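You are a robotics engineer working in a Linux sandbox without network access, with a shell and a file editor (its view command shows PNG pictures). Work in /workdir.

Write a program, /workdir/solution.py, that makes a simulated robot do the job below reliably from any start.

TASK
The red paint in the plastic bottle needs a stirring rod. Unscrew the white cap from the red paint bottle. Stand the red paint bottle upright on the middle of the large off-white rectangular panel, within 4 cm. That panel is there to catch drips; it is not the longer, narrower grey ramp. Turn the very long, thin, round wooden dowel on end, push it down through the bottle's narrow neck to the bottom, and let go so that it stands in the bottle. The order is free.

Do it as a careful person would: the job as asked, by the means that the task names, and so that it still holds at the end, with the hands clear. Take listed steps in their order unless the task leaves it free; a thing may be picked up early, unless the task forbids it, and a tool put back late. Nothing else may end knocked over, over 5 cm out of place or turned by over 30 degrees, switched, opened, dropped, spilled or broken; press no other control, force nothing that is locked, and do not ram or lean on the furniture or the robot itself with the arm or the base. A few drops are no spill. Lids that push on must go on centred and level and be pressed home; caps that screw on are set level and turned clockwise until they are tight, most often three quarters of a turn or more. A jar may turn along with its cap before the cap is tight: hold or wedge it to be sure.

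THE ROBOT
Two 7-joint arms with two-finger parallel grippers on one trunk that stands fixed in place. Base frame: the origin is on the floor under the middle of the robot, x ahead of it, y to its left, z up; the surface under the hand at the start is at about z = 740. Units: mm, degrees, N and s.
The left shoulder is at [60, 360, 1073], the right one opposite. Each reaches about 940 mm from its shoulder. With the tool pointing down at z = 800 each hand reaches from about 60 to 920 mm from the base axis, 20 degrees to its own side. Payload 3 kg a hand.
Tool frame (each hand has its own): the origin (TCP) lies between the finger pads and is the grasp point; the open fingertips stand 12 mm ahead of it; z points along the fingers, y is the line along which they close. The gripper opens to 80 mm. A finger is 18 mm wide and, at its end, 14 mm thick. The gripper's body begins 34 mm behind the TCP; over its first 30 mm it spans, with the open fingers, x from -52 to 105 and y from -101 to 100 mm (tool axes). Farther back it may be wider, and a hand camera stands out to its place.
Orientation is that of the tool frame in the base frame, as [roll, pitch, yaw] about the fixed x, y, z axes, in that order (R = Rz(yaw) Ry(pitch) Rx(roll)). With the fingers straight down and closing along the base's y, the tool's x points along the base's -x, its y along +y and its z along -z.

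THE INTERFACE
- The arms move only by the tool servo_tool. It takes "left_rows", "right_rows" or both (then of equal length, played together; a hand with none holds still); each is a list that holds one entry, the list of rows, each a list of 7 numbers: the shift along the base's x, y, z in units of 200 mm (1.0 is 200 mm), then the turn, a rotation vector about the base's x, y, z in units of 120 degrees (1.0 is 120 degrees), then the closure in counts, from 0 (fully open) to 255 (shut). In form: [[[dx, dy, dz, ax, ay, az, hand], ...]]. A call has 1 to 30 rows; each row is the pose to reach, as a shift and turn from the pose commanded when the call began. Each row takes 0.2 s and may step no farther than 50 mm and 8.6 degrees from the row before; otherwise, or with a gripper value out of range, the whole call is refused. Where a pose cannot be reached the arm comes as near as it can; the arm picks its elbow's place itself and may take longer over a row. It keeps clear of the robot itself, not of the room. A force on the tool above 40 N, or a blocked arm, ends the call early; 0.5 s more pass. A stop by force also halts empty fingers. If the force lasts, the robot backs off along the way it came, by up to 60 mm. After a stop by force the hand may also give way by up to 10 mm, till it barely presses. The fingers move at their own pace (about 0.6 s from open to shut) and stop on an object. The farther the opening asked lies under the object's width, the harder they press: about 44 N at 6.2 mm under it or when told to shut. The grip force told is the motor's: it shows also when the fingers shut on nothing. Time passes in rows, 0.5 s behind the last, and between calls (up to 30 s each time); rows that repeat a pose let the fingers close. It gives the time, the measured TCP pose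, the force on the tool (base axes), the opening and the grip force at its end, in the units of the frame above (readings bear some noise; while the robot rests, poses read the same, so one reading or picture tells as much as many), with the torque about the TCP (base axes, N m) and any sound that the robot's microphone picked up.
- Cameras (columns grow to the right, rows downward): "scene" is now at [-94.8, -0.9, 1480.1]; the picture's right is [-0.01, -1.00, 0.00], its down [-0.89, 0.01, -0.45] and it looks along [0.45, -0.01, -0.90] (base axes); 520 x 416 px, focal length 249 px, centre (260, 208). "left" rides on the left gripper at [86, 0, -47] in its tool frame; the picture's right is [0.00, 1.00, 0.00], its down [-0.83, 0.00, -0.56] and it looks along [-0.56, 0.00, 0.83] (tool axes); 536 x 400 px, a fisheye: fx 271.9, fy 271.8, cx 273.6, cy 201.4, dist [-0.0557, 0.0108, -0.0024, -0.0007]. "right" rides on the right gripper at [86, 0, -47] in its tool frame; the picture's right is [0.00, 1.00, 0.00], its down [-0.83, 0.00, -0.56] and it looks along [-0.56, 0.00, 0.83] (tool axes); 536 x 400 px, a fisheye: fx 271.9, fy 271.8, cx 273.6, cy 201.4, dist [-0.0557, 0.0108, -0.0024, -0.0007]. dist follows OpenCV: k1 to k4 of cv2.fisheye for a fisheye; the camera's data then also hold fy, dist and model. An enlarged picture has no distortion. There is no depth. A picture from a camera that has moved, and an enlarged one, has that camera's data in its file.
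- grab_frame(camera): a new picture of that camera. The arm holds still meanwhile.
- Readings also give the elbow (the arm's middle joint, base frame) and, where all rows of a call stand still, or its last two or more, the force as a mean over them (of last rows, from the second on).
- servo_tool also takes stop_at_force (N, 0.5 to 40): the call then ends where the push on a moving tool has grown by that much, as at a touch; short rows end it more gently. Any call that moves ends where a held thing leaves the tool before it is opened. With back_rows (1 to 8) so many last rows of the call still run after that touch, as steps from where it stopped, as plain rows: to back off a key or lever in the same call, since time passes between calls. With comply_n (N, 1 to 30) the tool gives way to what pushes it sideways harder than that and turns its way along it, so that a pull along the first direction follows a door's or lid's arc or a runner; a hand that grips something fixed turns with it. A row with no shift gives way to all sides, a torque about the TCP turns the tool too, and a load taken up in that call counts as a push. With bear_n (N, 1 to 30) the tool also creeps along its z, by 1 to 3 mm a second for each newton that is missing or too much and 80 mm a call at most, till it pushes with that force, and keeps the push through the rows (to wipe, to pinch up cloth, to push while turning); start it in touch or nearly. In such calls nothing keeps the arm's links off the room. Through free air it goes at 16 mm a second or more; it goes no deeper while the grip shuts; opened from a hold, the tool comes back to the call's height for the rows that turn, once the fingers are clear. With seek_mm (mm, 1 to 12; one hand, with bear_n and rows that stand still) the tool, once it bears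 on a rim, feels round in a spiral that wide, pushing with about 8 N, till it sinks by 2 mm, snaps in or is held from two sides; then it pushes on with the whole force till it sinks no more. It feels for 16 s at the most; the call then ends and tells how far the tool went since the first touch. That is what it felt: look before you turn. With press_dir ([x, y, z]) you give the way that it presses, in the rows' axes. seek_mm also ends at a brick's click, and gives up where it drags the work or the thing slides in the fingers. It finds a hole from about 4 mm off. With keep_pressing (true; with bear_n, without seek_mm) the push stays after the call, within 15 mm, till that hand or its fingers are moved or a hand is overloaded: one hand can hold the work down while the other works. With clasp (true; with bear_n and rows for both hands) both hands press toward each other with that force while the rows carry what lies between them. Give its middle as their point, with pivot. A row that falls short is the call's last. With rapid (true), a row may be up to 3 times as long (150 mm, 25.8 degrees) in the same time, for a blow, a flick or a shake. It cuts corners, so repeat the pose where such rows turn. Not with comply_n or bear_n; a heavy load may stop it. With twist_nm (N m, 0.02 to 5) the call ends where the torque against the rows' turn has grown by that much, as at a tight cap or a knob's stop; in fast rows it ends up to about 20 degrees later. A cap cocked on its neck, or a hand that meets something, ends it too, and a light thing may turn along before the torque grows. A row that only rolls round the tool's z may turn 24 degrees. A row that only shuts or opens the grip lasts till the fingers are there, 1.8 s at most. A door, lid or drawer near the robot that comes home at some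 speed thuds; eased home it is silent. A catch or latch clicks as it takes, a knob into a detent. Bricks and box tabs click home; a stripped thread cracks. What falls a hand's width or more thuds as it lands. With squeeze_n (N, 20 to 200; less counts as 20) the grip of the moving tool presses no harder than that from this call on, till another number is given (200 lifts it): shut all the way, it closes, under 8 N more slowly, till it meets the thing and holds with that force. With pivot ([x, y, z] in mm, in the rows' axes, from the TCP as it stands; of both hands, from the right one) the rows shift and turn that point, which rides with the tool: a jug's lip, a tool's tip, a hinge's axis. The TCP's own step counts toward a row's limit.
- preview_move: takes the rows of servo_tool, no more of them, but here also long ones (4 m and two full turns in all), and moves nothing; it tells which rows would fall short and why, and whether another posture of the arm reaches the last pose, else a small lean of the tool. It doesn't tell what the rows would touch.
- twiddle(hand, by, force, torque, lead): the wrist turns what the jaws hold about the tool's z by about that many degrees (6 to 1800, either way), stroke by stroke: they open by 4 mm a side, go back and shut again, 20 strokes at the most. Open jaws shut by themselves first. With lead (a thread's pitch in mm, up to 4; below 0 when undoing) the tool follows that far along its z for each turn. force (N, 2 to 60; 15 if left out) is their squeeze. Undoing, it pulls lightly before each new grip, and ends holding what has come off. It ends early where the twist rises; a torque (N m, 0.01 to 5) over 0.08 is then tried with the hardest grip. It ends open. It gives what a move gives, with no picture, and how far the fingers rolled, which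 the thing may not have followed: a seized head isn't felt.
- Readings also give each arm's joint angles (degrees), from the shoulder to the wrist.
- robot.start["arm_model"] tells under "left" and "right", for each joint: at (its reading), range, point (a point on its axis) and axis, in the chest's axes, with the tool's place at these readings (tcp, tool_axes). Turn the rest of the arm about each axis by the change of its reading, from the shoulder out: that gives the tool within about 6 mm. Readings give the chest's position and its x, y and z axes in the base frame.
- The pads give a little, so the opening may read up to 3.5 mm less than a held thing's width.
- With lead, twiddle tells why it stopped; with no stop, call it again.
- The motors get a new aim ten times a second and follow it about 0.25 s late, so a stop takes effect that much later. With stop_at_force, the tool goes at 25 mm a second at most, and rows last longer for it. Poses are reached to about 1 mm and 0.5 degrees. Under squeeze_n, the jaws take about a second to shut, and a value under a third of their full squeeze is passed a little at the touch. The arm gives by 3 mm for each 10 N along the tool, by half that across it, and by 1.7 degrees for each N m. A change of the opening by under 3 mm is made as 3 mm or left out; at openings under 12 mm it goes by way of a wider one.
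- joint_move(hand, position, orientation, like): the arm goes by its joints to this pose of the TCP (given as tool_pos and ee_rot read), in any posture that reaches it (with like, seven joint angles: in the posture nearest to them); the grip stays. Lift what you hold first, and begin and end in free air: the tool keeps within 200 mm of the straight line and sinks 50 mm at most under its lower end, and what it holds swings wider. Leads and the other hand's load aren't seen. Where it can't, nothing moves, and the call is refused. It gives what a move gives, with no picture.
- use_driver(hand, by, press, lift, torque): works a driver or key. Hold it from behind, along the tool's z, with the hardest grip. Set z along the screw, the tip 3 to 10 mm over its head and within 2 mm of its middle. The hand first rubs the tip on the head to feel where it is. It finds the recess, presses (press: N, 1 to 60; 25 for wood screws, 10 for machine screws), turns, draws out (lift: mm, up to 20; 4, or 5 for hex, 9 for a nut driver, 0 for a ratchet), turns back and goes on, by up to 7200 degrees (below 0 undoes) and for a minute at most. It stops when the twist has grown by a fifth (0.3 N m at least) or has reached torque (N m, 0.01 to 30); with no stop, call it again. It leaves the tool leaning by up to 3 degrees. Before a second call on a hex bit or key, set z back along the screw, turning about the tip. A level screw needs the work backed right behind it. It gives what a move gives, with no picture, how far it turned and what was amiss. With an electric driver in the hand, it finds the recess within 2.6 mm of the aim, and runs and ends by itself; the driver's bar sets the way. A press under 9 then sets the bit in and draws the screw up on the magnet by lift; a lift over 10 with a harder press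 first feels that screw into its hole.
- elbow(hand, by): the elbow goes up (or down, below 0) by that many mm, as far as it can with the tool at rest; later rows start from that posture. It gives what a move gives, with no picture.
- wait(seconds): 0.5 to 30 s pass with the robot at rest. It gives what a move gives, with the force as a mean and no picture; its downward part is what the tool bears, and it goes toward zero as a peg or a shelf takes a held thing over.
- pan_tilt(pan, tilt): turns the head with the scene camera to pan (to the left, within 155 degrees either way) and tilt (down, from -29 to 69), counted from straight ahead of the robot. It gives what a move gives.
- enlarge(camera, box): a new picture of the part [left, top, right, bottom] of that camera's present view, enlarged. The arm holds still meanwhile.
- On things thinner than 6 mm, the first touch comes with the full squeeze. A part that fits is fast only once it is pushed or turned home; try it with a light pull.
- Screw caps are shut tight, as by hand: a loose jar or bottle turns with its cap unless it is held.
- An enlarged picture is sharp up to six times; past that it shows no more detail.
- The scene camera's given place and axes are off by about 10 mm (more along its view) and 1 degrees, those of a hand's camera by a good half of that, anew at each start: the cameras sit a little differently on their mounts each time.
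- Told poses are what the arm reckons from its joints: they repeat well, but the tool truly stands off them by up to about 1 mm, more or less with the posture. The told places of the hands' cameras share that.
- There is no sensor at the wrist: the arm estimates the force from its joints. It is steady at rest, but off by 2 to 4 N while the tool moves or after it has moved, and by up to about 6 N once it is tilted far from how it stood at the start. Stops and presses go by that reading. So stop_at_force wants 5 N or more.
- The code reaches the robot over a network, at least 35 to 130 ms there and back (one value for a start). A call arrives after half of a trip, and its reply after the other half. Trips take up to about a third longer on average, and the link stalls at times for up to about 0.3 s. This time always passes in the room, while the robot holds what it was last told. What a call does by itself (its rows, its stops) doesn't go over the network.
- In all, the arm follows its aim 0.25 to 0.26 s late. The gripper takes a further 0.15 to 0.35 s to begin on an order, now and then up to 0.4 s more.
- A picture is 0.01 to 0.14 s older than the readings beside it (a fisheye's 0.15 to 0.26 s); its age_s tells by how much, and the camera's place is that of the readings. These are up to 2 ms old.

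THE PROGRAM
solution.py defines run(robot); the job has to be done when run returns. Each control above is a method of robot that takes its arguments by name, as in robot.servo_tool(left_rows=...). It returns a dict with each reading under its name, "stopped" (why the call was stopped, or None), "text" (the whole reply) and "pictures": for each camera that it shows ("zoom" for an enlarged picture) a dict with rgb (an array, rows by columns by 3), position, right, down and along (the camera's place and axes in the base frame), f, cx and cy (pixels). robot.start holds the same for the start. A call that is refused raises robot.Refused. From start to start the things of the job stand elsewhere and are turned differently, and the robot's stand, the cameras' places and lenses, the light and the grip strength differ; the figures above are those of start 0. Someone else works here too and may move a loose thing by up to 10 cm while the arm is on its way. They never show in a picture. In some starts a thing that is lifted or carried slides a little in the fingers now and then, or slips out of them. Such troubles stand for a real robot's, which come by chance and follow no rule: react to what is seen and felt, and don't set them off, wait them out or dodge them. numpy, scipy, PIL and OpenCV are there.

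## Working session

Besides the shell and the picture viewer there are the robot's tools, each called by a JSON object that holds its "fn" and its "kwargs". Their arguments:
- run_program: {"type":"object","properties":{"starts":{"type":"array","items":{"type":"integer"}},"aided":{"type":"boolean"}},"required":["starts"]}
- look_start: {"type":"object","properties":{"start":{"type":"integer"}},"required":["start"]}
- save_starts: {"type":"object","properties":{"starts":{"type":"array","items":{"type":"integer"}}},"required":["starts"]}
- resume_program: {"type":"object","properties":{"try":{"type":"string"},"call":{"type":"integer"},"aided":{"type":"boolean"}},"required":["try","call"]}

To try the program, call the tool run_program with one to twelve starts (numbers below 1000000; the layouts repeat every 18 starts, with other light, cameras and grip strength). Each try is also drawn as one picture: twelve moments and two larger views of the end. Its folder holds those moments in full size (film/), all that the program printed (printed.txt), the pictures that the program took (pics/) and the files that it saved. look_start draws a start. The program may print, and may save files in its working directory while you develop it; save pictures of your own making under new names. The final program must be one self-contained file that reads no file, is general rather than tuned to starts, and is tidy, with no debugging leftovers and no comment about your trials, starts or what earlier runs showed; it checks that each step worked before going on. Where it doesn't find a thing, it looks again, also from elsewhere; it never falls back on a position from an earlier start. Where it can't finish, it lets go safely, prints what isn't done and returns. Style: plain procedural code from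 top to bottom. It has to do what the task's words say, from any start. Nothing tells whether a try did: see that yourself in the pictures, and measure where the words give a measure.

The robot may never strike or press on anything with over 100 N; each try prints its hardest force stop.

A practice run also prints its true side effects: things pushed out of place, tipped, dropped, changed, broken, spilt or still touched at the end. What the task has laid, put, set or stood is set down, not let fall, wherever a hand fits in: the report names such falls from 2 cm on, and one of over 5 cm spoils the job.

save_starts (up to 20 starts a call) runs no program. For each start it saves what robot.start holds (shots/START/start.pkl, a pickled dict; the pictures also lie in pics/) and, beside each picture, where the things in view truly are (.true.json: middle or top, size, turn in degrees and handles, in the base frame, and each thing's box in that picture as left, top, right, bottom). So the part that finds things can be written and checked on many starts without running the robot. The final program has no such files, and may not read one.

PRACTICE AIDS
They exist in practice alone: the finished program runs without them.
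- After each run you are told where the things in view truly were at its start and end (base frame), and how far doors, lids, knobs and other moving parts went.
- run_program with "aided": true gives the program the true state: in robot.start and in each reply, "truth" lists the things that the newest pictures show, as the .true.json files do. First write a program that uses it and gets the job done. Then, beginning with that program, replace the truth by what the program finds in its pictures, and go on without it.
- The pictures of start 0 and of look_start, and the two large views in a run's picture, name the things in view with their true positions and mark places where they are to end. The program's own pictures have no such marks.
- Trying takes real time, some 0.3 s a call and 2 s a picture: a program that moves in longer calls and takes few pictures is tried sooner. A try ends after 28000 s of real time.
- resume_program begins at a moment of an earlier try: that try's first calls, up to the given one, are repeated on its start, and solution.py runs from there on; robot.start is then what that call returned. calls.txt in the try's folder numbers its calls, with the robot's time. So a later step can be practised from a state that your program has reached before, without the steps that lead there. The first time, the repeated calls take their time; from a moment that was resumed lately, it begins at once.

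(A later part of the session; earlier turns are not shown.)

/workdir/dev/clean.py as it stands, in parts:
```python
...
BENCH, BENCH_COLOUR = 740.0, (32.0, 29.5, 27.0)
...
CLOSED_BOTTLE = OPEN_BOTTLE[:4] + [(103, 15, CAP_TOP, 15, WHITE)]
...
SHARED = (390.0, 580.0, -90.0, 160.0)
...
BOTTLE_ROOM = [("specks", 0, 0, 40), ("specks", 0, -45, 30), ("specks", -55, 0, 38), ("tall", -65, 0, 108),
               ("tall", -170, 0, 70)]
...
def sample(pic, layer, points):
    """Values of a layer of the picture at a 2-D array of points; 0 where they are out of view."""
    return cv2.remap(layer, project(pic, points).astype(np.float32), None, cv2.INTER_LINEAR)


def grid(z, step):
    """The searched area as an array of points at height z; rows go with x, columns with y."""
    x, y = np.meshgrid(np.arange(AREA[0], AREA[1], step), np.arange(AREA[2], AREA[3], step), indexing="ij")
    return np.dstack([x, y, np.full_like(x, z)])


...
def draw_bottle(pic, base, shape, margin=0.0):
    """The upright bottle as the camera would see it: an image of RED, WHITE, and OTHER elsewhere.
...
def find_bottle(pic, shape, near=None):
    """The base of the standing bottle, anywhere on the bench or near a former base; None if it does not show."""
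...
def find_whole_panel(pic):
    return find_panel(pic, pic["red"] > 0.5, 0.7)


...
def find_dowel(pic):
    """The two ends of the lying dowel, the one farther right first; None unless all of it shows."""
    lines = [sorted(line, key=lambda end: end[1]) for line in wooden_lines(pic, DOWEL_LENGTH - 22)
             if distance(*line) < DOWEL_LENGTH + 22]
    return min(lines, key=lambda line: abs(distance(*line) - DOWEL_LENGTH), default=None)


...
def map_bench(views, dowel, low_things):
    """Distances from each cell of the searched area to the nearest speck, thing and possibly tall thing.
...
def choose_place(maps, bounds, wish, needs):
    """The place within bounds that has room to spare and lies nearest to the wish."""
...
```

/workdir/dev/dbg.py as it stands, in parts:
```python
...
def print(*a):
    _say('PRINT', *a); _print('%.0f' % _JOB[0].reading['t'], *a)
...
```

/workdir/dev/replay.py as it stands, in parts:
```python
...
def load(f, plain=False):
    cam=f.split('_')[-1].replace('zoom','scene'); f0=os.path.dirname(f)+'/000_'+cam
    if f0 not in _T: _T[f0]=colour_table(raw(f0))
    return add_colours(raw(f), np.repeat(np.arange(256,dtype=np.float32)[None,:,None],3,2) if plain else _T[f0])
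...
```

View /workdir/runs/088_start891/film.png

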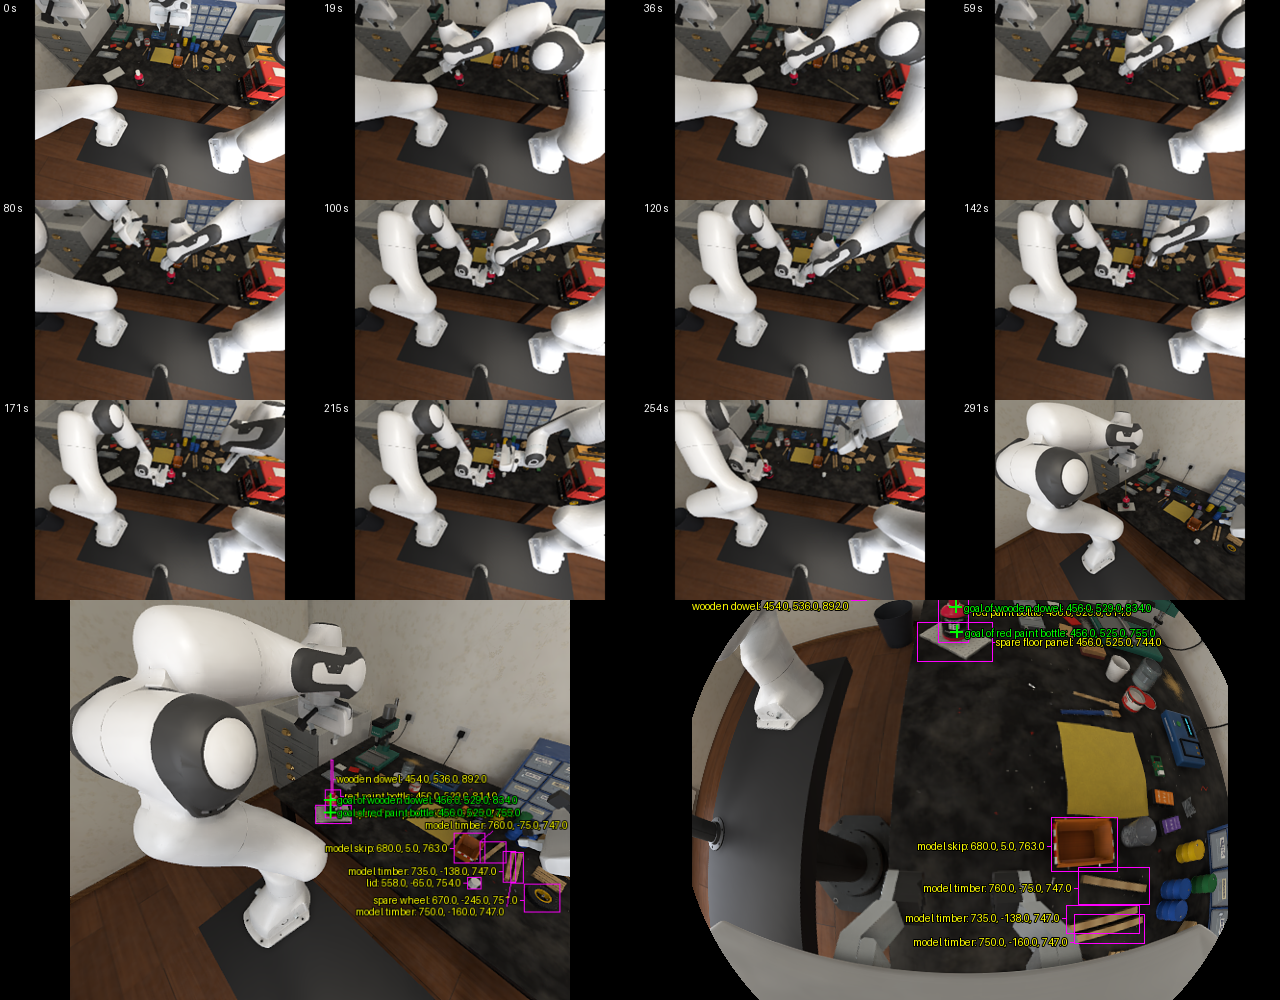

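```bash
cd /workdir; python - <<'E'
import sys; sys.path.insert(0,'dev')
from replay import *
r='runs/088_start891/pics/'
fs=sorted(glob.glob(r+'*.png')); print([f[-13:] for f in fs[:6]])
L=load([f for f in fs[3:] if 'left' in f][0][:-4]); R=load([f for f in fs[3:] if 'right' in f][0][:-4])
views=[]
for p in (L,R):
    b=find_bottle(p,CLOSED_BOTTLE); views.append((p,0 if b is None else draw_bottle(p,b,CLOSED_BOTTLE,margin=7)))
d=find_dowel(R); pan=find_whole_panel(L); m=map_bench(views,d,[(pan[0],120)])
print(choose_place(m,SHARED,(480,40),BOTTLE_ROOM))
top=sample(R,R['smooth'],grid(BENCH,2.0)); top=np.clip(top*2,0,255).astype(np.uint8)
mk=top.copy(); mk[m['specks']==0]=(0,255,0); mk[m['things']==0]=(255,0,0)
a=np.hstack([top[:, 100:520],mk[:,100:520]])[::-1]
cap=np.array(Image.open('runs/088_start884/pics/064_left.png').convert('RGB'))
out=np.zeros((400,840+536,3),np.uint8); out[:360,:840]=a; out[:,840:]=cap
Image.fromarray(out).save('/tmp/s.png')
E
```

```text
['/000_left.png', '000_right.png', '000_scene.png', '/002_left.png', '004_right.png', '008_right.png']
[480.  40.]
```

View /tmp/s.png

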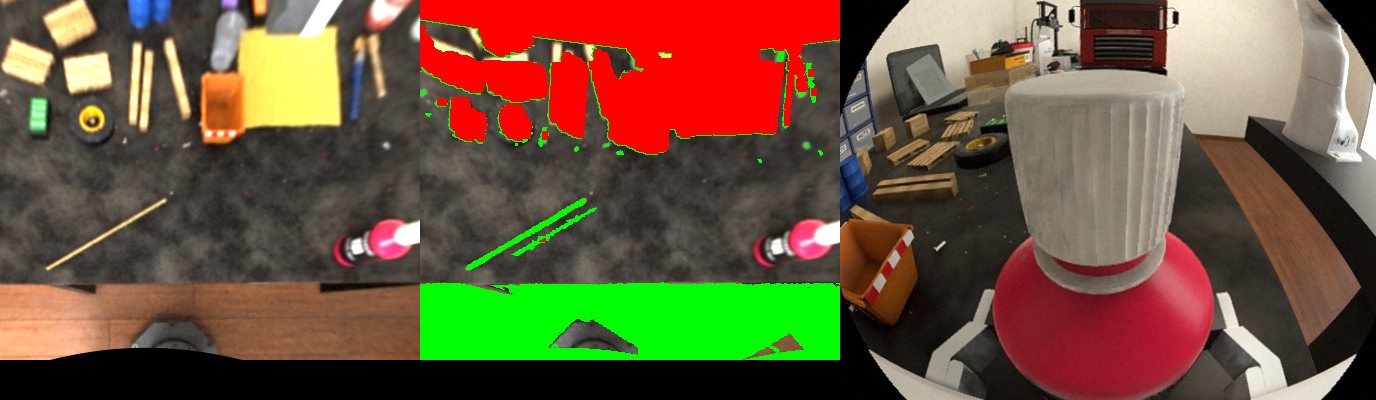

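{"fn": "run_program", "kwargs": {"starts": [892,893,894,895,896,897,898,899,900,901,902,903]}}

```text
start 892: the program ran to its end; ended at 250 s after 160 calls; force stops 0; side effects: none; picture: runs/089_start892/film.png
truly, at the start (base frame, mm): red paint bottle middle [534.0, 103.0, 806.0], turned 145.0 degrees; spare floor panel middle [465.0, 285.0, 744.0], turned -127.0 degrees; wooden dowel middle [450.0, -222.0, 742.0], turned -30.0 degrees; lid middle [534.0, 103.0, 862.0], turned 145.0 degrees; model skip middle [680.0, 5.0, 763.0], turned 0.0 degrees; spare wheel middle [670.0, -245.0, 751.0], turned -90.0 degrees; model timber middle [735.0, -138.0, 747.0], turned -85.0 degrees; model timber middle [750.0, -160.0, 747.0], turned -86.0 degrees; model timber middle [760.0, -75.0, 747.0], turned -104.0 degrees; cup of nuts middle [805.0, 15.0, 770.0], turned -90.0 degrees; green battery middle [680.0, -350.0, 750.0], turned -86.0 degrees; model pallet middle [775.0, -255.0, 745.0], turned -99.0 degrees
truly, at the end (base frame, mm): red paint bottle middle [460.0, 273.0, 814.0], turned 145.0 degrees; spare floor panel middle [465.0, 285.0, 744.0], turned -127.0 degrees; wooden dowel middle [459.0, 267.0, 892.0], turned 177.0 degrees; lid middle [454.0, -66.0, 754.0], turned 29.0 degrees; model skip middle [680.0, 5.0, 763.0], turned 0.0 degrees; spare wheel middle [670.0, -245.0, 751.0], turned -90.0 degrees; model timber middle [735.0, -138.0, 747.0], turned -85.0 degrees; model timber middle [760.0, -75.0, 747.0], turned -104.0 degrees; model timber middle [750.0, -160.0, 747.0], turned -86.0 degrees
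truly, parts that move: near cab door turns from 0 (shut) to 80 (open) degrees: 0 at the start, 0 to 0 on the way, 0 at the end; far cab door turns from 0 (shut) to 80 (open) degrees: 0 at the start, 0 to 0 on the way, 0 at the end; truck front wheels turns from 0 (shut) to 360 (open) degrees: -0 at the start, -0 to -0 on the way, -0 at the end
The open bottle stands on the panel with the dowel in it.

start 893: the program ran to its end; ended at 254 s after 160 calls; force stops 0; side effects: none; picture: runs/089_start893/film.png
truly, at the start (base frame, mm): red paint bottle middle [578.0, 136.0, 806.0], turned 126.0 degrees; spare floor panel middle [509.0, 434.0, 744.0], turned 58.0 degrees; wooden dowel middle [500.0, -222.0, 742.0], turned -30.0 degrees; lid middle [578.0, 136.0, 862.0], turned 126.0 degrees
truly, at the end (base frame, mm): red paint bottle middle [505.0, 441.0, 814.0], turned 130.0 degrees; spare floor panel middle [509.0, 434.0, 744.0], turned 58.0 degrees; wooden dowel middle [506.0, 447.0, 892.0], turned 179.0 degrees; lid middle [483.0, -72.0, 754.0], turned 15.0 degrees; model skip middle [730.0, 5.0, 763.0], turned 0.0 degrees; spare wheel middle [720.0, -245.0, 751.0], turned -90.0 degrees
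truly, parts that move: near cab door turns from 0 (shut) to 80 (open) degrees: 0 at the start, 0 to 0 on the way, 0 at the end; far cab door turns from 0 (shut) to 80 (open) degrees: 0 at the start, 0 to 0 on the way, 0 at the end; truck front wheels turns from 0 (shut) to 360 (open) degrees: -0 at the start, -0 to -0 on the way, -0 at the end
The open bottle stands on the panel with the dowel in it.

start 894: the program ran to its end; ended at 255 s after 158 calls; force stops 0; side effects: none; picture: runs/089_start894/film.png
truly, at the start (base frame, mm): red paint bottle middle [547.0, 92.0, 806.0], turned -95.0 degrees; spare floor panel middle [531.0, 474.0, 744.0], turned -3.0 degrees; wooden dowel middle [500.0, -272.0, 742.0], turned -30.0 degrees; lid middle [547.0, 92.0, 862.0], turned -95.0 degrees; model skip middle [730.0, -45.0, 763.0], turned 0.0 degrees; model timber middle [785.0, -188.0, 747.0], turned -85.0 degrees; model timber middle [810.0, -125.0, 747.0], turned -104.0 degrees; cup of nuts middle [855.0, -35.0, 770.0], turned -90.0 degrees; model timber middle [800.0, -210.0, 747.0], turned -86.0 degrees; spare wheel middle [720.0, -295.0, 751.0], turned -90.0 degrees
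truly, at the end (base frame, mm): red paint bottle middle [535.0, 477.0, 814.0], turned -95.0 degrees; spare floor panel middle [531.0, 474.0, 744.0], turned -3.0 degrees; wooden dowel middle [528.0, 477.0, 892.0], turned 179.0 degrees; lid middle [474.0, -70.0, 754.0], turned 148.0 degrees; model skip middle [730.0, -45.0, 763.0], turned 0.0 degrees
truly, parts that move: near cab door turns from 0 (shut) to 80 (open) degrees: 0 at the start, 0 to 0 on the way, 0 at the end; far cab door turns from 0 (shut) to 80 (open) degrees: 0 at the start, 0 to 0 on the way, 0 at the end; truck front wheels turns from 0 (shut) to 360 (open) degrees: -0 at the start, -0 to -0 on the way, -0 at the end; drill switch turns from 0 (shut) to 24 (open) degrees: -0 at the start, -0 to -0 on the way, -0 at the end
The open bottle stands on the panel with the dowel in it.

start 895: the program ran to its end; ended at 388 s after 232 calls; force stops 0; side effects: none; picture: runs/089_start895/film.png
truly, at the start (base frame, mm): red paint bottle middle [512.0, 330.0, 806.0], turned -118.0 degrees; spare floor panel middle [479.0, 492.0, 744.0], turned -139.0 degrees; wooden dowel middle [500.0, -172.0, 742.0], turned -30.0 degrees; lid middle [512.0, 330.0, 862.0], turned -118.0 degrees; model skip middle [730.0, 55.0, 763.0], turned 0.0 degrees
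truly, at the end (base frame, mm): red paint bottle middle [468.0, 490.0, 814.0], turned -120.0 degrees; spare floor panel middle [479.0, 492.0, 744.0], turned -139.0 degrees; wooden dowel middle [462.0, 489.0, 892.0], turned -179.0 degrees; lid middle [468.0, -67.0, 754.0], turned 122.0 degrees; model skip middle [730.0, 55.0, 763.0], turned 0.0 degrees; spare wheel middle [720.0, -195.0, 751.0], turned -90.0 degrees
truly, parts that move: near cab door turns from 0 (shut) to 80 (open) degrees: 0 at the start, 0 to 0 on the way, 0 at the end; far cab door turns from 0 (shut) to 80 (open) degrees: 0 at the start, 0 to 0 on the way, 0 at the end; truck front wheels turns from 0 (shut) to 360 (open) degrees: -0 at the start, -0 to -0 on the way, -0 at the end
Setback: the dowel has missed the neck.
The open bottle stands on the panel with the dowel in it.

start 896: the program ran to its end; ended at 277 s after 168 calls; force stops 0; side effects: none; picture: runs/089_start896/film.png
truly, at the start (base frame, mm): red paint bottle middle [540.0, 173.0, 806.0], turned 45.0 degrees; spare floor panel middle [508.0, 571.0, 744.0], turned 123.0 degrees; wooden dowel middle [450.0, -172.0, 742.0], turned -30.0 degrees; lid middle [540.0, 173.0, 862.0], turned 45.0 degrees
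truly, at the end (base frame, mm): red paint bottle middle [506.0, 570.0, 814.0], turned 45.0 degrees; spare floor panel middle [508.0, 571.0, 744.0], turned 123.0 degrees; wooden dowel middle [500.0, 570.0, 892.0], turned 178.0 degrees; lid middle [444.0, -70.0, 754.0], turned -71.0 degrees; model skip middle [680.0, 55.0, 763.0], turned 0.0 degrees; spare wheel middle [670.0, -195.0, 751.0], turned -90.0 degrees; model timber middle [735.0, -88.0, 747.0], turned -85.0 degrees; model timber middle [750.0, -110.0, 747.0], turned -86.0 degrees; model timber middle [760.0, -25.0, 747.0], turned -104.0 degrees
truly, parts that move: near cab door turns from 0 (shut) to 80 (open) degrees: 0 at the start, 0 to 0 on the way, 0 at the end; far cab door turns from 0 (shut) to 80 (open) degrees: 0 at the start, 0 to 0 on the way, 0 at the end; truck front wheels turns from 0 (shut) to 360 (open) degrees: -0 at the start, -0 to -0 on the way, -0 at the end; drill switch turns from 0 (shut) to 24 (open) degrees: -0 at the start, -0 to -0 on the way, -0 at the end
The open bottle stands on the panel with the dowel in it.

start 897: the program ran to its end; ended at 295 s after 176 calls; force stops 0; side effects: none; picture: runs/089_start897/film.png
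truly, at the start (base frame, mm): red paint bottle middle [630.0, -131.0, 806.0], turned 89.0 degrees; spare floor panel middle [464.0, 434.0, 744.0], turned -109.0 degrees; wooden dowel middle [500.0, -272.0, 742.0], turned -30.0 degrees; lid middle [630.0, -131.0, 862.0], turned 89.0 degrees; near cab door middle [425.0, -595.0, 899.0], turned to 0.0 degrees (shut 0.0, open 80.0)
truly, at the end (base frame, mm): red paint bottle middle [456.0, 435.0, 814.0], turned 89.0 degrees; spare floor panel middle [464.0, 434.0, 744.0], turned -109.0 degrees; wooden dowel middle [458.0, 441.0, 892.0], turned 177.0 degrees; lid middle [476.0, -72.0, 754.0], turned -27.0 degrees; model skip middle [730.0, -45.0, 763.0], turned 0.0 degrees
truly, parts that move: near cab door turns from 0 (shut) to 80 (open) degrees: 0 at the start, 0 to 0 on the way, 0 at the end; far cab door turns from 0 (shut) to 80 (open) degrees: 0 at the start, 0 to 0 on the way, 0 at the end; truck front wheels turns from 0 (shut) to 360 (open) degrees: -0 at the start, -0 to -0 on the way, -0 at the end
Setback: the dowel is not where it was.
The open bottle stands on the panel with the dowel in it.

start 898: the program ran to its end; ended at 239 s after 153 calls; force stops 0; side effects: none; picture: runs/089_start898/film.png
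truly, at the start (base frame, mm): red paint bottle middle [441.0, 38.0, 806.0], turned 60.0 degrees; spare floor panel middle [475.0, 386.0, 744.0], turned -82.0 degrees; wooden dowel middle [450.0, -222.0, 742.0], turned -30.0 degrees; spare wheel middle [670.0, -245.0, 751.0], turned -90.0 degrees; lid middle [441.0, 38.0, 862.0], turned 60.0 degrees; model timber middle [735.0, -138.0, 747.0], turned -85.0 degrees; model timber middle [750.0, -160.0, 747.0], turned -86.0 degrees; green battery middle [680.0, -350.0, 750.0], turned -86.0 degrees; model pallet middle [775.0, -255.0, 745.0], turned -99.0 degrees; model skip middle [680.0, 5.0, 763.0], turned 0.0 degrees; model timber middle [760.0, -75.0, 747.0], turned -104.0 degrees; far cab door middle [549.0, -545.0, 899.0], turned to 0.0 degrees (shut 0.0, open 80.0); model pallet middle [795.0, -375.0, 745.0], turned -69.0 degrees; blue model drum middle [895.0, -150.0, 771.0], turned -90.0 degrees; cup of nuts middle [805.0, 15.0, 770.0], turned -90.0 degrees
truly, at the end (base frame, mm): red paint bottle middle [465.0, 390.0, 814.0], turned 58.0 degrees; spare floor panel middle [475.0, 386.0, 744.0], turned -82.0 degrees; wooden dowel middle [464.0, 384.0, 892.0], turned 178.0 degrees; lid middle [459.0, -69.0, 754.0], turned -58.0 degrees; model skip middle [680.0, 5.0, 763.0], turned 0.0 degrees; spare wheel middle [670.0, -245.0, 751.0], turned -90.0 degrees; model timber middle [735.0, -138.0, 747.0], turned -85.0 degrees; model timber middle [760.0, -75.0, 747.0], turned -104.0 degrees; model timber middle [750.0, -160.0, 747.0], turned -86.0 degrees
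truly, parts that move: far cab door turns from 0 (shut) to 80 (open) degrees: 0 at the start, 0 to 0 on the way, 0 at the end; near cab door turns from 0 (shut) to 80 (open) degrees: 0 at the start, 0 to 0 on the way, 0 at the end; truck front wheels turns from 0 (shut) to 360 (open) degrees: -0 at the start, -0 to -0 on the way, -0 at the end
The open bottle stands on the panel with the dowel in it.

start 899: the program ran to its end; ended at 249 s after 152 calls; force stops 0; side effects: none; picture: runs/089_start899/film.png
truly, at the start (base frame, mm): red paint bottle middle [582.0, 156.0, 806.0], turned -97.0 degrees; spare floor panel middle [410.0, 251.0, 744.0], turned -82.0 degrees; wooden dowel middle [450.0, -172.0, 742.0], turned -30.0 degrees; lid middle [582.0, 156.0, 862.0], turned -97.0 degrees; spare wheel middle [670.0, -195.0, 751.0], turned -90.0 degrees
truly, at the end (base frame, mm): red paint bottle middle [415.0, 262.0, 814.0], turned -100.0 degrees; spare floor panel middle [410.0, 251.0, 744.0], turned -82.0 degrees; wooden dowel middle [414.0, 268.0, 892.0], turned -180.0 degrees; lid middle [431.0, -64.0, 754.0], turned 146.0 degrees; model skip middle [680.0, 55.0, 763.0], turned 0.0 degrees; spare wheel middle [670.0, -195.0, 751.0], turned -90.0 degrees; model timber middle [735.0, -88.0, 747.0], turned -85.0 degrees; model timber middle [750.0, -110.0, 747.0], turned -86.0 degrees; model timber middle [760.0, -25.0, 747.0], turned -104.0 degrees
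truly, parts that move: near cab door turns from 0 (shut) to 80 (open) degrees: 0 at the start, 0 to 0 on the way, 0 at the end; far cab door turns from 0 (shut) to 80 (open) degrees: 0 at the start, 0 to 0 on the way, 0 at the end; truck front wheels turns from 0 (shut) to 360 (open) degrees: -0 at the start, -0 to -0 on the way, -0 at the end
The open bottle stands on the panel with the dowel in it.

start 900: the program ran to its end; ended at 259 s after 155 calls; force stops 0; side effects: none; picture: runs/089_start900/film.png
truly, at the start (base frame, mm): red paint bottle middle [396.0, 56.0, 806.0], turned -92.0 degrees; spare floor panel middle [472.0, 371.0, 744.0], turned -19.0 degrees; wooden dowel middle [450.0, -222.0, 742.0], turned -30.0 degrees; lid middle [396.0, 56.0, 862.0], turned -92.0 degrees; spare wheel middle [670.0, -245.0, 751.0], turned -90.0 degrees; model timber middle [735.0, -138.0, 747.0], turned -85.0 degrees; model timber middle [750.0, -160.0, 747.0], turned -86.0 degrees
truly, at the end (base frame, mm): red paint bottle middle [469.0, 374.0, 814.0], turned -92.0 degrees; spare floor panel middle [472.0, 371.0, 744.0], turned -19.0 degrees; wooden dowel middle [462.0, 375.0, 892.0], turned 179.0 degrees; lid middle [454.0, -67.0, 754.0], turned 154.0 degrees; model skip middle [680.0, 5.0, 763.0], turned 0.0 degrees; spare wheel middle [670.0, -245.0, 751.0], turned -90.0 degrees; model timber middle [735.0, -138.0, 747.0], turned -85.0 degrees; model timber middle [760.0, -75.0, 747.0], turned -104.0 degrees; model timber middle [750.0, -160.0, 747.0], turned -86.0 degrees
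truly, parts that move: near cab door turns from 0 (shut) to 80 (open) degrees: 0 at the start, 0 to 0 on the way, 0 at the end; far cab door turns from 0 (shut) to 80 (open) degrees: 0 at the start, 0 to 0 on the way, 0 at the end; truck front wheels turns from 0 (shut) to 360 (open) degrees: -0 at the start, -0 to -0 on the way, -0 at the end
The open bottle stands on the panel with the dowel in it.

start 901: the program ran to its end; ended at 275 s after 168 calls; force stops 0; side effects: none; picture: runs/089_start901/film.png
truly, at the start (base frame, mm): red paint bottle middle [334.0, -14.0, 806.0], turned 152.0 degrees; spare floor panel middle [465.0, 433.0, 744.0], turned -65.0 degrees; wooden dowel middle [400.0, -222.0, 742.0], turned -30.0 degrees; spare wheel middle [620.0, -245.0, 751.0], turned -90.0 degrees; far cab door middle [499.0, -545.0, 899.0], turned to 0.0 degrees (shut 0.0, open 80.0); green battery middle [630.0, -350.0, 750.0], turned -86.0 degrees; lid middle [334.0, -14.0, 862.0], turned 152.0 degrees; model timber middle [685.0, -138.0, 747.0], turned -85.0 degrees; model timber middle [700.0, -160.0, 747.0], turned -86.0 degrees; model pallet middle [725.0, -255.0, 745.0], turned -99.0 degrees; model timber middle [710.0, -75.0, 747.0], turned -104.0 degrees; model skip middle [630.0, 5.0, 763.0], turned 0.0 degrees; paint brush middle [714.0, 291.0, 745.0], turned 5.0 degrees; model pallet middle [745.0, -375.0, 745.0], turned -69.0 degrees; yellow duster middle [723.0, 156.0, 740.0], its own corners [[623.0, 260.0, 741.0], [617.0, 62.0, 741.0], [816.0, 56.0, 742.0], [822.0, 253.0, 741.0]], 100% lying open
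truly, at the end (base frame, mm): red paint bottle middle [463.0, 432.0, 814.0], turned 157.0 degrees; spare floor panel middle [465.0, 433.0, 744.0], turned -65.0 degrees; wooden dowel middle [463.0, 439.0, 892.0], turned -178.0 degrees; lid middle [405.0, -64.0, 754.0], turned 40.0 degrees; model skip middle [630.0, 5.0, 763.0], turned 0.0 degrees; model timber middle [685.0, -138.0, 747.0], turned -85.0 degrees; spare wheel middle [620.0, -245.0, 751.0], turned -90.0 degrees; model timber middle [710.0, -75.0, 747.0], turned -104.0 degrees; model timber middle [700.0, -160.0, 747.0], turned -86.0 degrees; cup of nuts middle [755.0, 15.0, 770.0], turned -90.0 degrees
truly, parts that move: far cab door turns from 0 (shut) to 80 (open) degrees: 0 at the start, 0 to 0 on the way, 0 at the end; near cab door turns from 0 (shut) to 80 (open) degrees: 0 at the start, 0 to 0 on the way, 0 at the end; truck front wheels turns from 0 (shut) to 360 (open) degrees: -0 at the start, -0 to -0 on the way, -0 at the end; drill switch turns from 0 (shut) to 24 (open) degrees: -0 at the start, -0 to -0 on the way, -0 at the end
The open bottle stands on the panel with the dowel in it.

start 902: the program ran to its end; ended at 228 s after 138 calls; force stops 0; side effects: none; picture: runs/089_start902/film.png
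truly, at the start (base frame, mm): red paint bottle middle [481.0, 37.0, 806.0], turned -3.0 degrees; spare floor panel middle [492.0, 364.0, 744.0], turned -66.0 degrees; wooden dowel middle [450.0, -222.0, 742.0], turned -30.0 degrees; lid middle [481.0, 37.0, 862.0], turned -3.0 degrees; model timber middle [735.0, -138.0, 747.0], turned -85.0 degrees; spare wheel middle [670.0, -245.0, 751.0], turned -90.0 degrees; model timber middle [750.0, -160.0, 747.0], turned -86.0 degrees; model skip middle [680.0, 5.0, 763.0], turned 0.0 degrees; model timber middle [760.0, -75.0, 747.0], turned -104.0 degrees; model pallet middle [775.0, -255.0, 745.0], turned -99.0 degrees; cup of nuts middle [805.0, 15.0, 770.0], turned -90.0 degrees; green battery middle [680.0, -350.0, 750.0], turned -86.0 degrees; blue model drum middle [895.0, -150.0, 771.0], turned -90.0 degrees; blue model drum middle [908.0, -108.0, 771.0], turned -20.0 degrees; model pallet middle [875.0, -290.0, 745.0], turned -117.0 degrees; model pallet middle [795.0, -375.0, 745.0], turned -69.0 degrees
truly, at the end (base frame, mm): red paint bottle middle [487.0, 358.0, 814.0], turned -3.0 degrees; spare floor panel middle [492.0, 364.0, 744.0], turned -66.0 degrees; wooden dowel middle [494.0, 358.0, 892.0], turned -180.0 degrees; lid middle [452.0, -69.0, 754.0], turned -119.0 degrees; model skip middle [680.0, 5.0, 763.0], turned 0.0 degrees; spare wheel middle [670.0, -245.0, 751.0], turned -90.0 degrees; model timber middle [735.0, -138.0, 747.0], turned -85.0 degrees; model timber middle [760.0, -75.0, 747.0], turned -104.0 degrees; model timber middle [750.0, -160.0, 747.0], turned -86.0 degrees
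truly, parts that move: near cab door turns from 0 (shut) to 80 (open) degrees: 0 at the start, 0 to 0 on the way, 0 at the end; far cab door turns from 0 (shut) to 80 (open) degrees: 0 at the start, 0 to 0 on the way, 0 at the end; truck front wheels turns from 0 (shut) to 360 (open) degrees: -0 at the start, -0 to -0 on the way, -0 at the end
The open bottle stands on the panel with the dowel in it.

start 903: the program ran to its end; ended at 264 s after 160 calls; force stops 0; side effects: none; picture: runs/089_start903/film.png
truly, at the start (base frame, mm): red paint bottle middle [401.0, 151.0, 806.0], turned 121.0 degrees; spare floor panel middle [465.0, 431.0, 744.0], turned -24.0 degrees; wooden dowel middle [450.0, -172.0, 742.0], turned -30.0 degrees; lid middle [401.0, 151.0, 862.0], turned 121.0 degrees
truly, at the end (base frame, mm): red paint bottle middle [459.0, 430.0, 814.0], turned 122.0 degrees; spare floor panel middle [465.0, 431.0, 744.0], turned -24.0 degrees; wooden dowel middle [465.0, 429.0, 892.0], turned -180.0 degrees; lid middle [419.0, -67.0, 754.0], turned 5.0 degrees; model skip middle [680.0, 55.0, 763.0], turned 0.0 degrees; spare wheel middle [670.0, -195.0, 751.0], turned -90.0 degrees; model timber middle [735.0, -88.0, 747.0], turned -85.0 degrees; model timber middle [750.0, -110.0, 747.0], turned -86.0 degrees; model timber middle [760.0, -25.0, 747.0], turned -104.0 degrees
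truly, parts that move: near cab door turns from 0 (shut) to 80 (open) degrees: 0 at the start, 0 to 0 on the way, 0 at the end; far cab door turns from 0 (shut) to 80 (open) degrees: 0 at the start, 0 to 0 on the way, 0 at the end; truck front wheels turns from 0 (shut) to 360 (open) degrees: -0 at the start, -0 to -0 on the way, -0 at the end
The open bottle stands on the panel with the dowel in it.
```

```bash
cd /workdir; ls runs/089_start895/pics/*.png | xargs -n1 basename | tr '\n' ' '; echo; awk '{printf "%s:%s:%.1f ", $1, substr($4,1,1), $2-p; p=$2}' runs/089_start895/calls.txt | cut -c900-2000
```

```text
000_left.png 000_right.png 000_scene.png 002_left.png 004_right.png 008_left.png 010_left.png 013_left.png 015_left.png 019_left.png 022_left.png 025_left.png 031_left.png 035_left.png 038_left.png 040_left.png 043_left.png 045_left.png 061_right.png 063_right.png 065_right.png 068_right.png 073_right.png 080_right.png 123_right.png 125_left.png 130_right.png 134_right.png 137_right.png 142_right.png 151_left.png 153_left.png 156_left.png 162_left.png 179_left.png 184_right.png 188_right.png 190_right.png 196_right.png 204_left.png 206_left.png 209_left.png 215_left.png 226_left.png 228_left.png 230_left.png 232_left.png 234_left.png 237_left.png 239_left.png 241_left.png 243_left.png 245_left.png 247_left.png 249_left.png 251_left.png 253_left.png 256_left.png 258_left.png 260_zoom.png 270_left.png 
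.1 102:g:0.1 103:s:1.6 104:s:1.8 105:s:4.6 106:g:0.2 107:s:1.8 108:s:3.2 109:s:1.7 110:g:0.1 111:s:2.4 112:g:0.2 113:s:1.1 114:s:0.9 115:s:1.8 116:s:1.2 117:g:0.1 118:s:1.6 119:s:1.9 120:s:2.2 121:s:3.8 122:s:3.8 123:s:3.9 124:g:0.1 125:s:1.9 126:g:0.1 127:s:1.9 128:s:1.8 129:g:0.1 130:s:1.9 131:s:1.1 132:s:2.4 133:s:4.4 134:g:0.2 135:s:1.3 136:s:1.8 137:s:1.0 138:s:3.9 139:s:3.8 140:s:3.8 141:s:2.4 142:s:2.1 143:s:1.9 144:s:1.4 145:s:1.2 146:s:1.5 147:s:1.2 148:s:2.6 149:g:0.1 150:s:1.7 151:s:1.9 152:s:3.2 153:g:0.1 154:s:1.6 155:s:3.3 156:s:1.6 157:g:0.1 158:s:2.5 159:g:0.1 160:s:1.2 161:s:0.8 162:s:1.8 163:s:1.3 164:g:0.1 165:s:1.4 166:s:1.9 167:s:2.2 168:s:3.8 169:s:3.9 170:s:3.8 171:g:0.1 172:s:1.9 173:g:0.1 174:s:1.9 175:s:1.8 176:g:0.2 177:s:1.9 178:s:1.1 179:s:2.4 180:s:4.4 181:g:0.1 182:s:4.1 183:s:4.1 184:s:1.8 185:s:2.0 186:s:1.6 187:s:1.2 188:s:1.3 189:s:1.6 190:s:2.2 191:g:0.2 192:s:1.5 193:g:0.1 194:s:3.8 195:g:0.1 196:s:3.9 197:g:0.1 198:s:3.8 199:g:0.1 200:s:3.7 201:g:0.1 202:s:3.8 203:g:0.1 204:s:2.2 205:g:0.2 206:s:1.6 207:g:0.1 208:s:1.7 209:g:0.1 210:s:1.6 211:g:0.
```

```bash
cd /workdir && cmp solution.py dev/final_v13.py && echo same && wc -l solution.py && ls -d */ | head -30 && cat dev/sheet.py && cat dev/replay.py
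```

```text
same
1109 solution.py
dev/
pics/
runs/
shots/
start0/
import sys
from PIL import Image, ImageDraw
run,out,*names=sys.argv[1:]
W,H=536,400
im=Image.new('RGB',(W*3,H*((len(names)+2)//3)))
for i,n in enumerate(names):
    p=Image.open(f'runs/{run}/pics/{n}.png').convert('RGB'); ImageDraw.Draw(p).text((4,4),n,fill=(255,255,0))
    im.paste(p,((i%3)*W,(i//3)*H))
im.save(out)
import sys, json, glob, os
import numpy as np
from PIL import Image
sys.path.insert(0,'/workdir/dev')
from clean import *
np.set_printoptions(precision=1, suppress=True)
_T={}
def load(f, plain=False):
    cam=f.split('_')[-1].replace('zoom','scene'); f0=os.path.dirname(f)+'/000_'+cam
    if f0 not in _T: _T[f0]=colour_table(raw(f0))
    return add_colours(raw(f), np.repeat(np.arange(256,dtype=np.float32)[None,:,None],3,2) if plain else _T[f0])
def raw(f):
    d=json.load(open(f+'.json')); d={k:(np.array(v) if isinstance(v,list) else v) for k,v in d.items()}
    d['rgb']=np.array(Image.open(f+'.png').convert('RGB')); return d
if __name__=='__main__':
    run_, first = sys.argv[1], int(sys.argv[2])
    ref=None
    for f in sorted(glob.glob('runs/%s/pics/*_left.png'%run_)):
        n=int(os.path.basename(f)[:3])
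        if n<first: continue
        pic=load(f[:-4])
        if pic['along'][2]<-0.7: print(n,'from above'); continue
        tcp=pic['position']-[0,47,86]
        guess=tcp+(ref if ref is not None else [0,0,-58])
        b,m=fit_bottle(pic,guess,OPEN_BOTTLE,height=True)
        if ref is None: err=b-(tcp+[0,0,-58]); 
        ref=b-tcp
        print(n,'tcp',tcp,'base',b-err,'rel',b-err-tcp,'match %.2f'%m)
```

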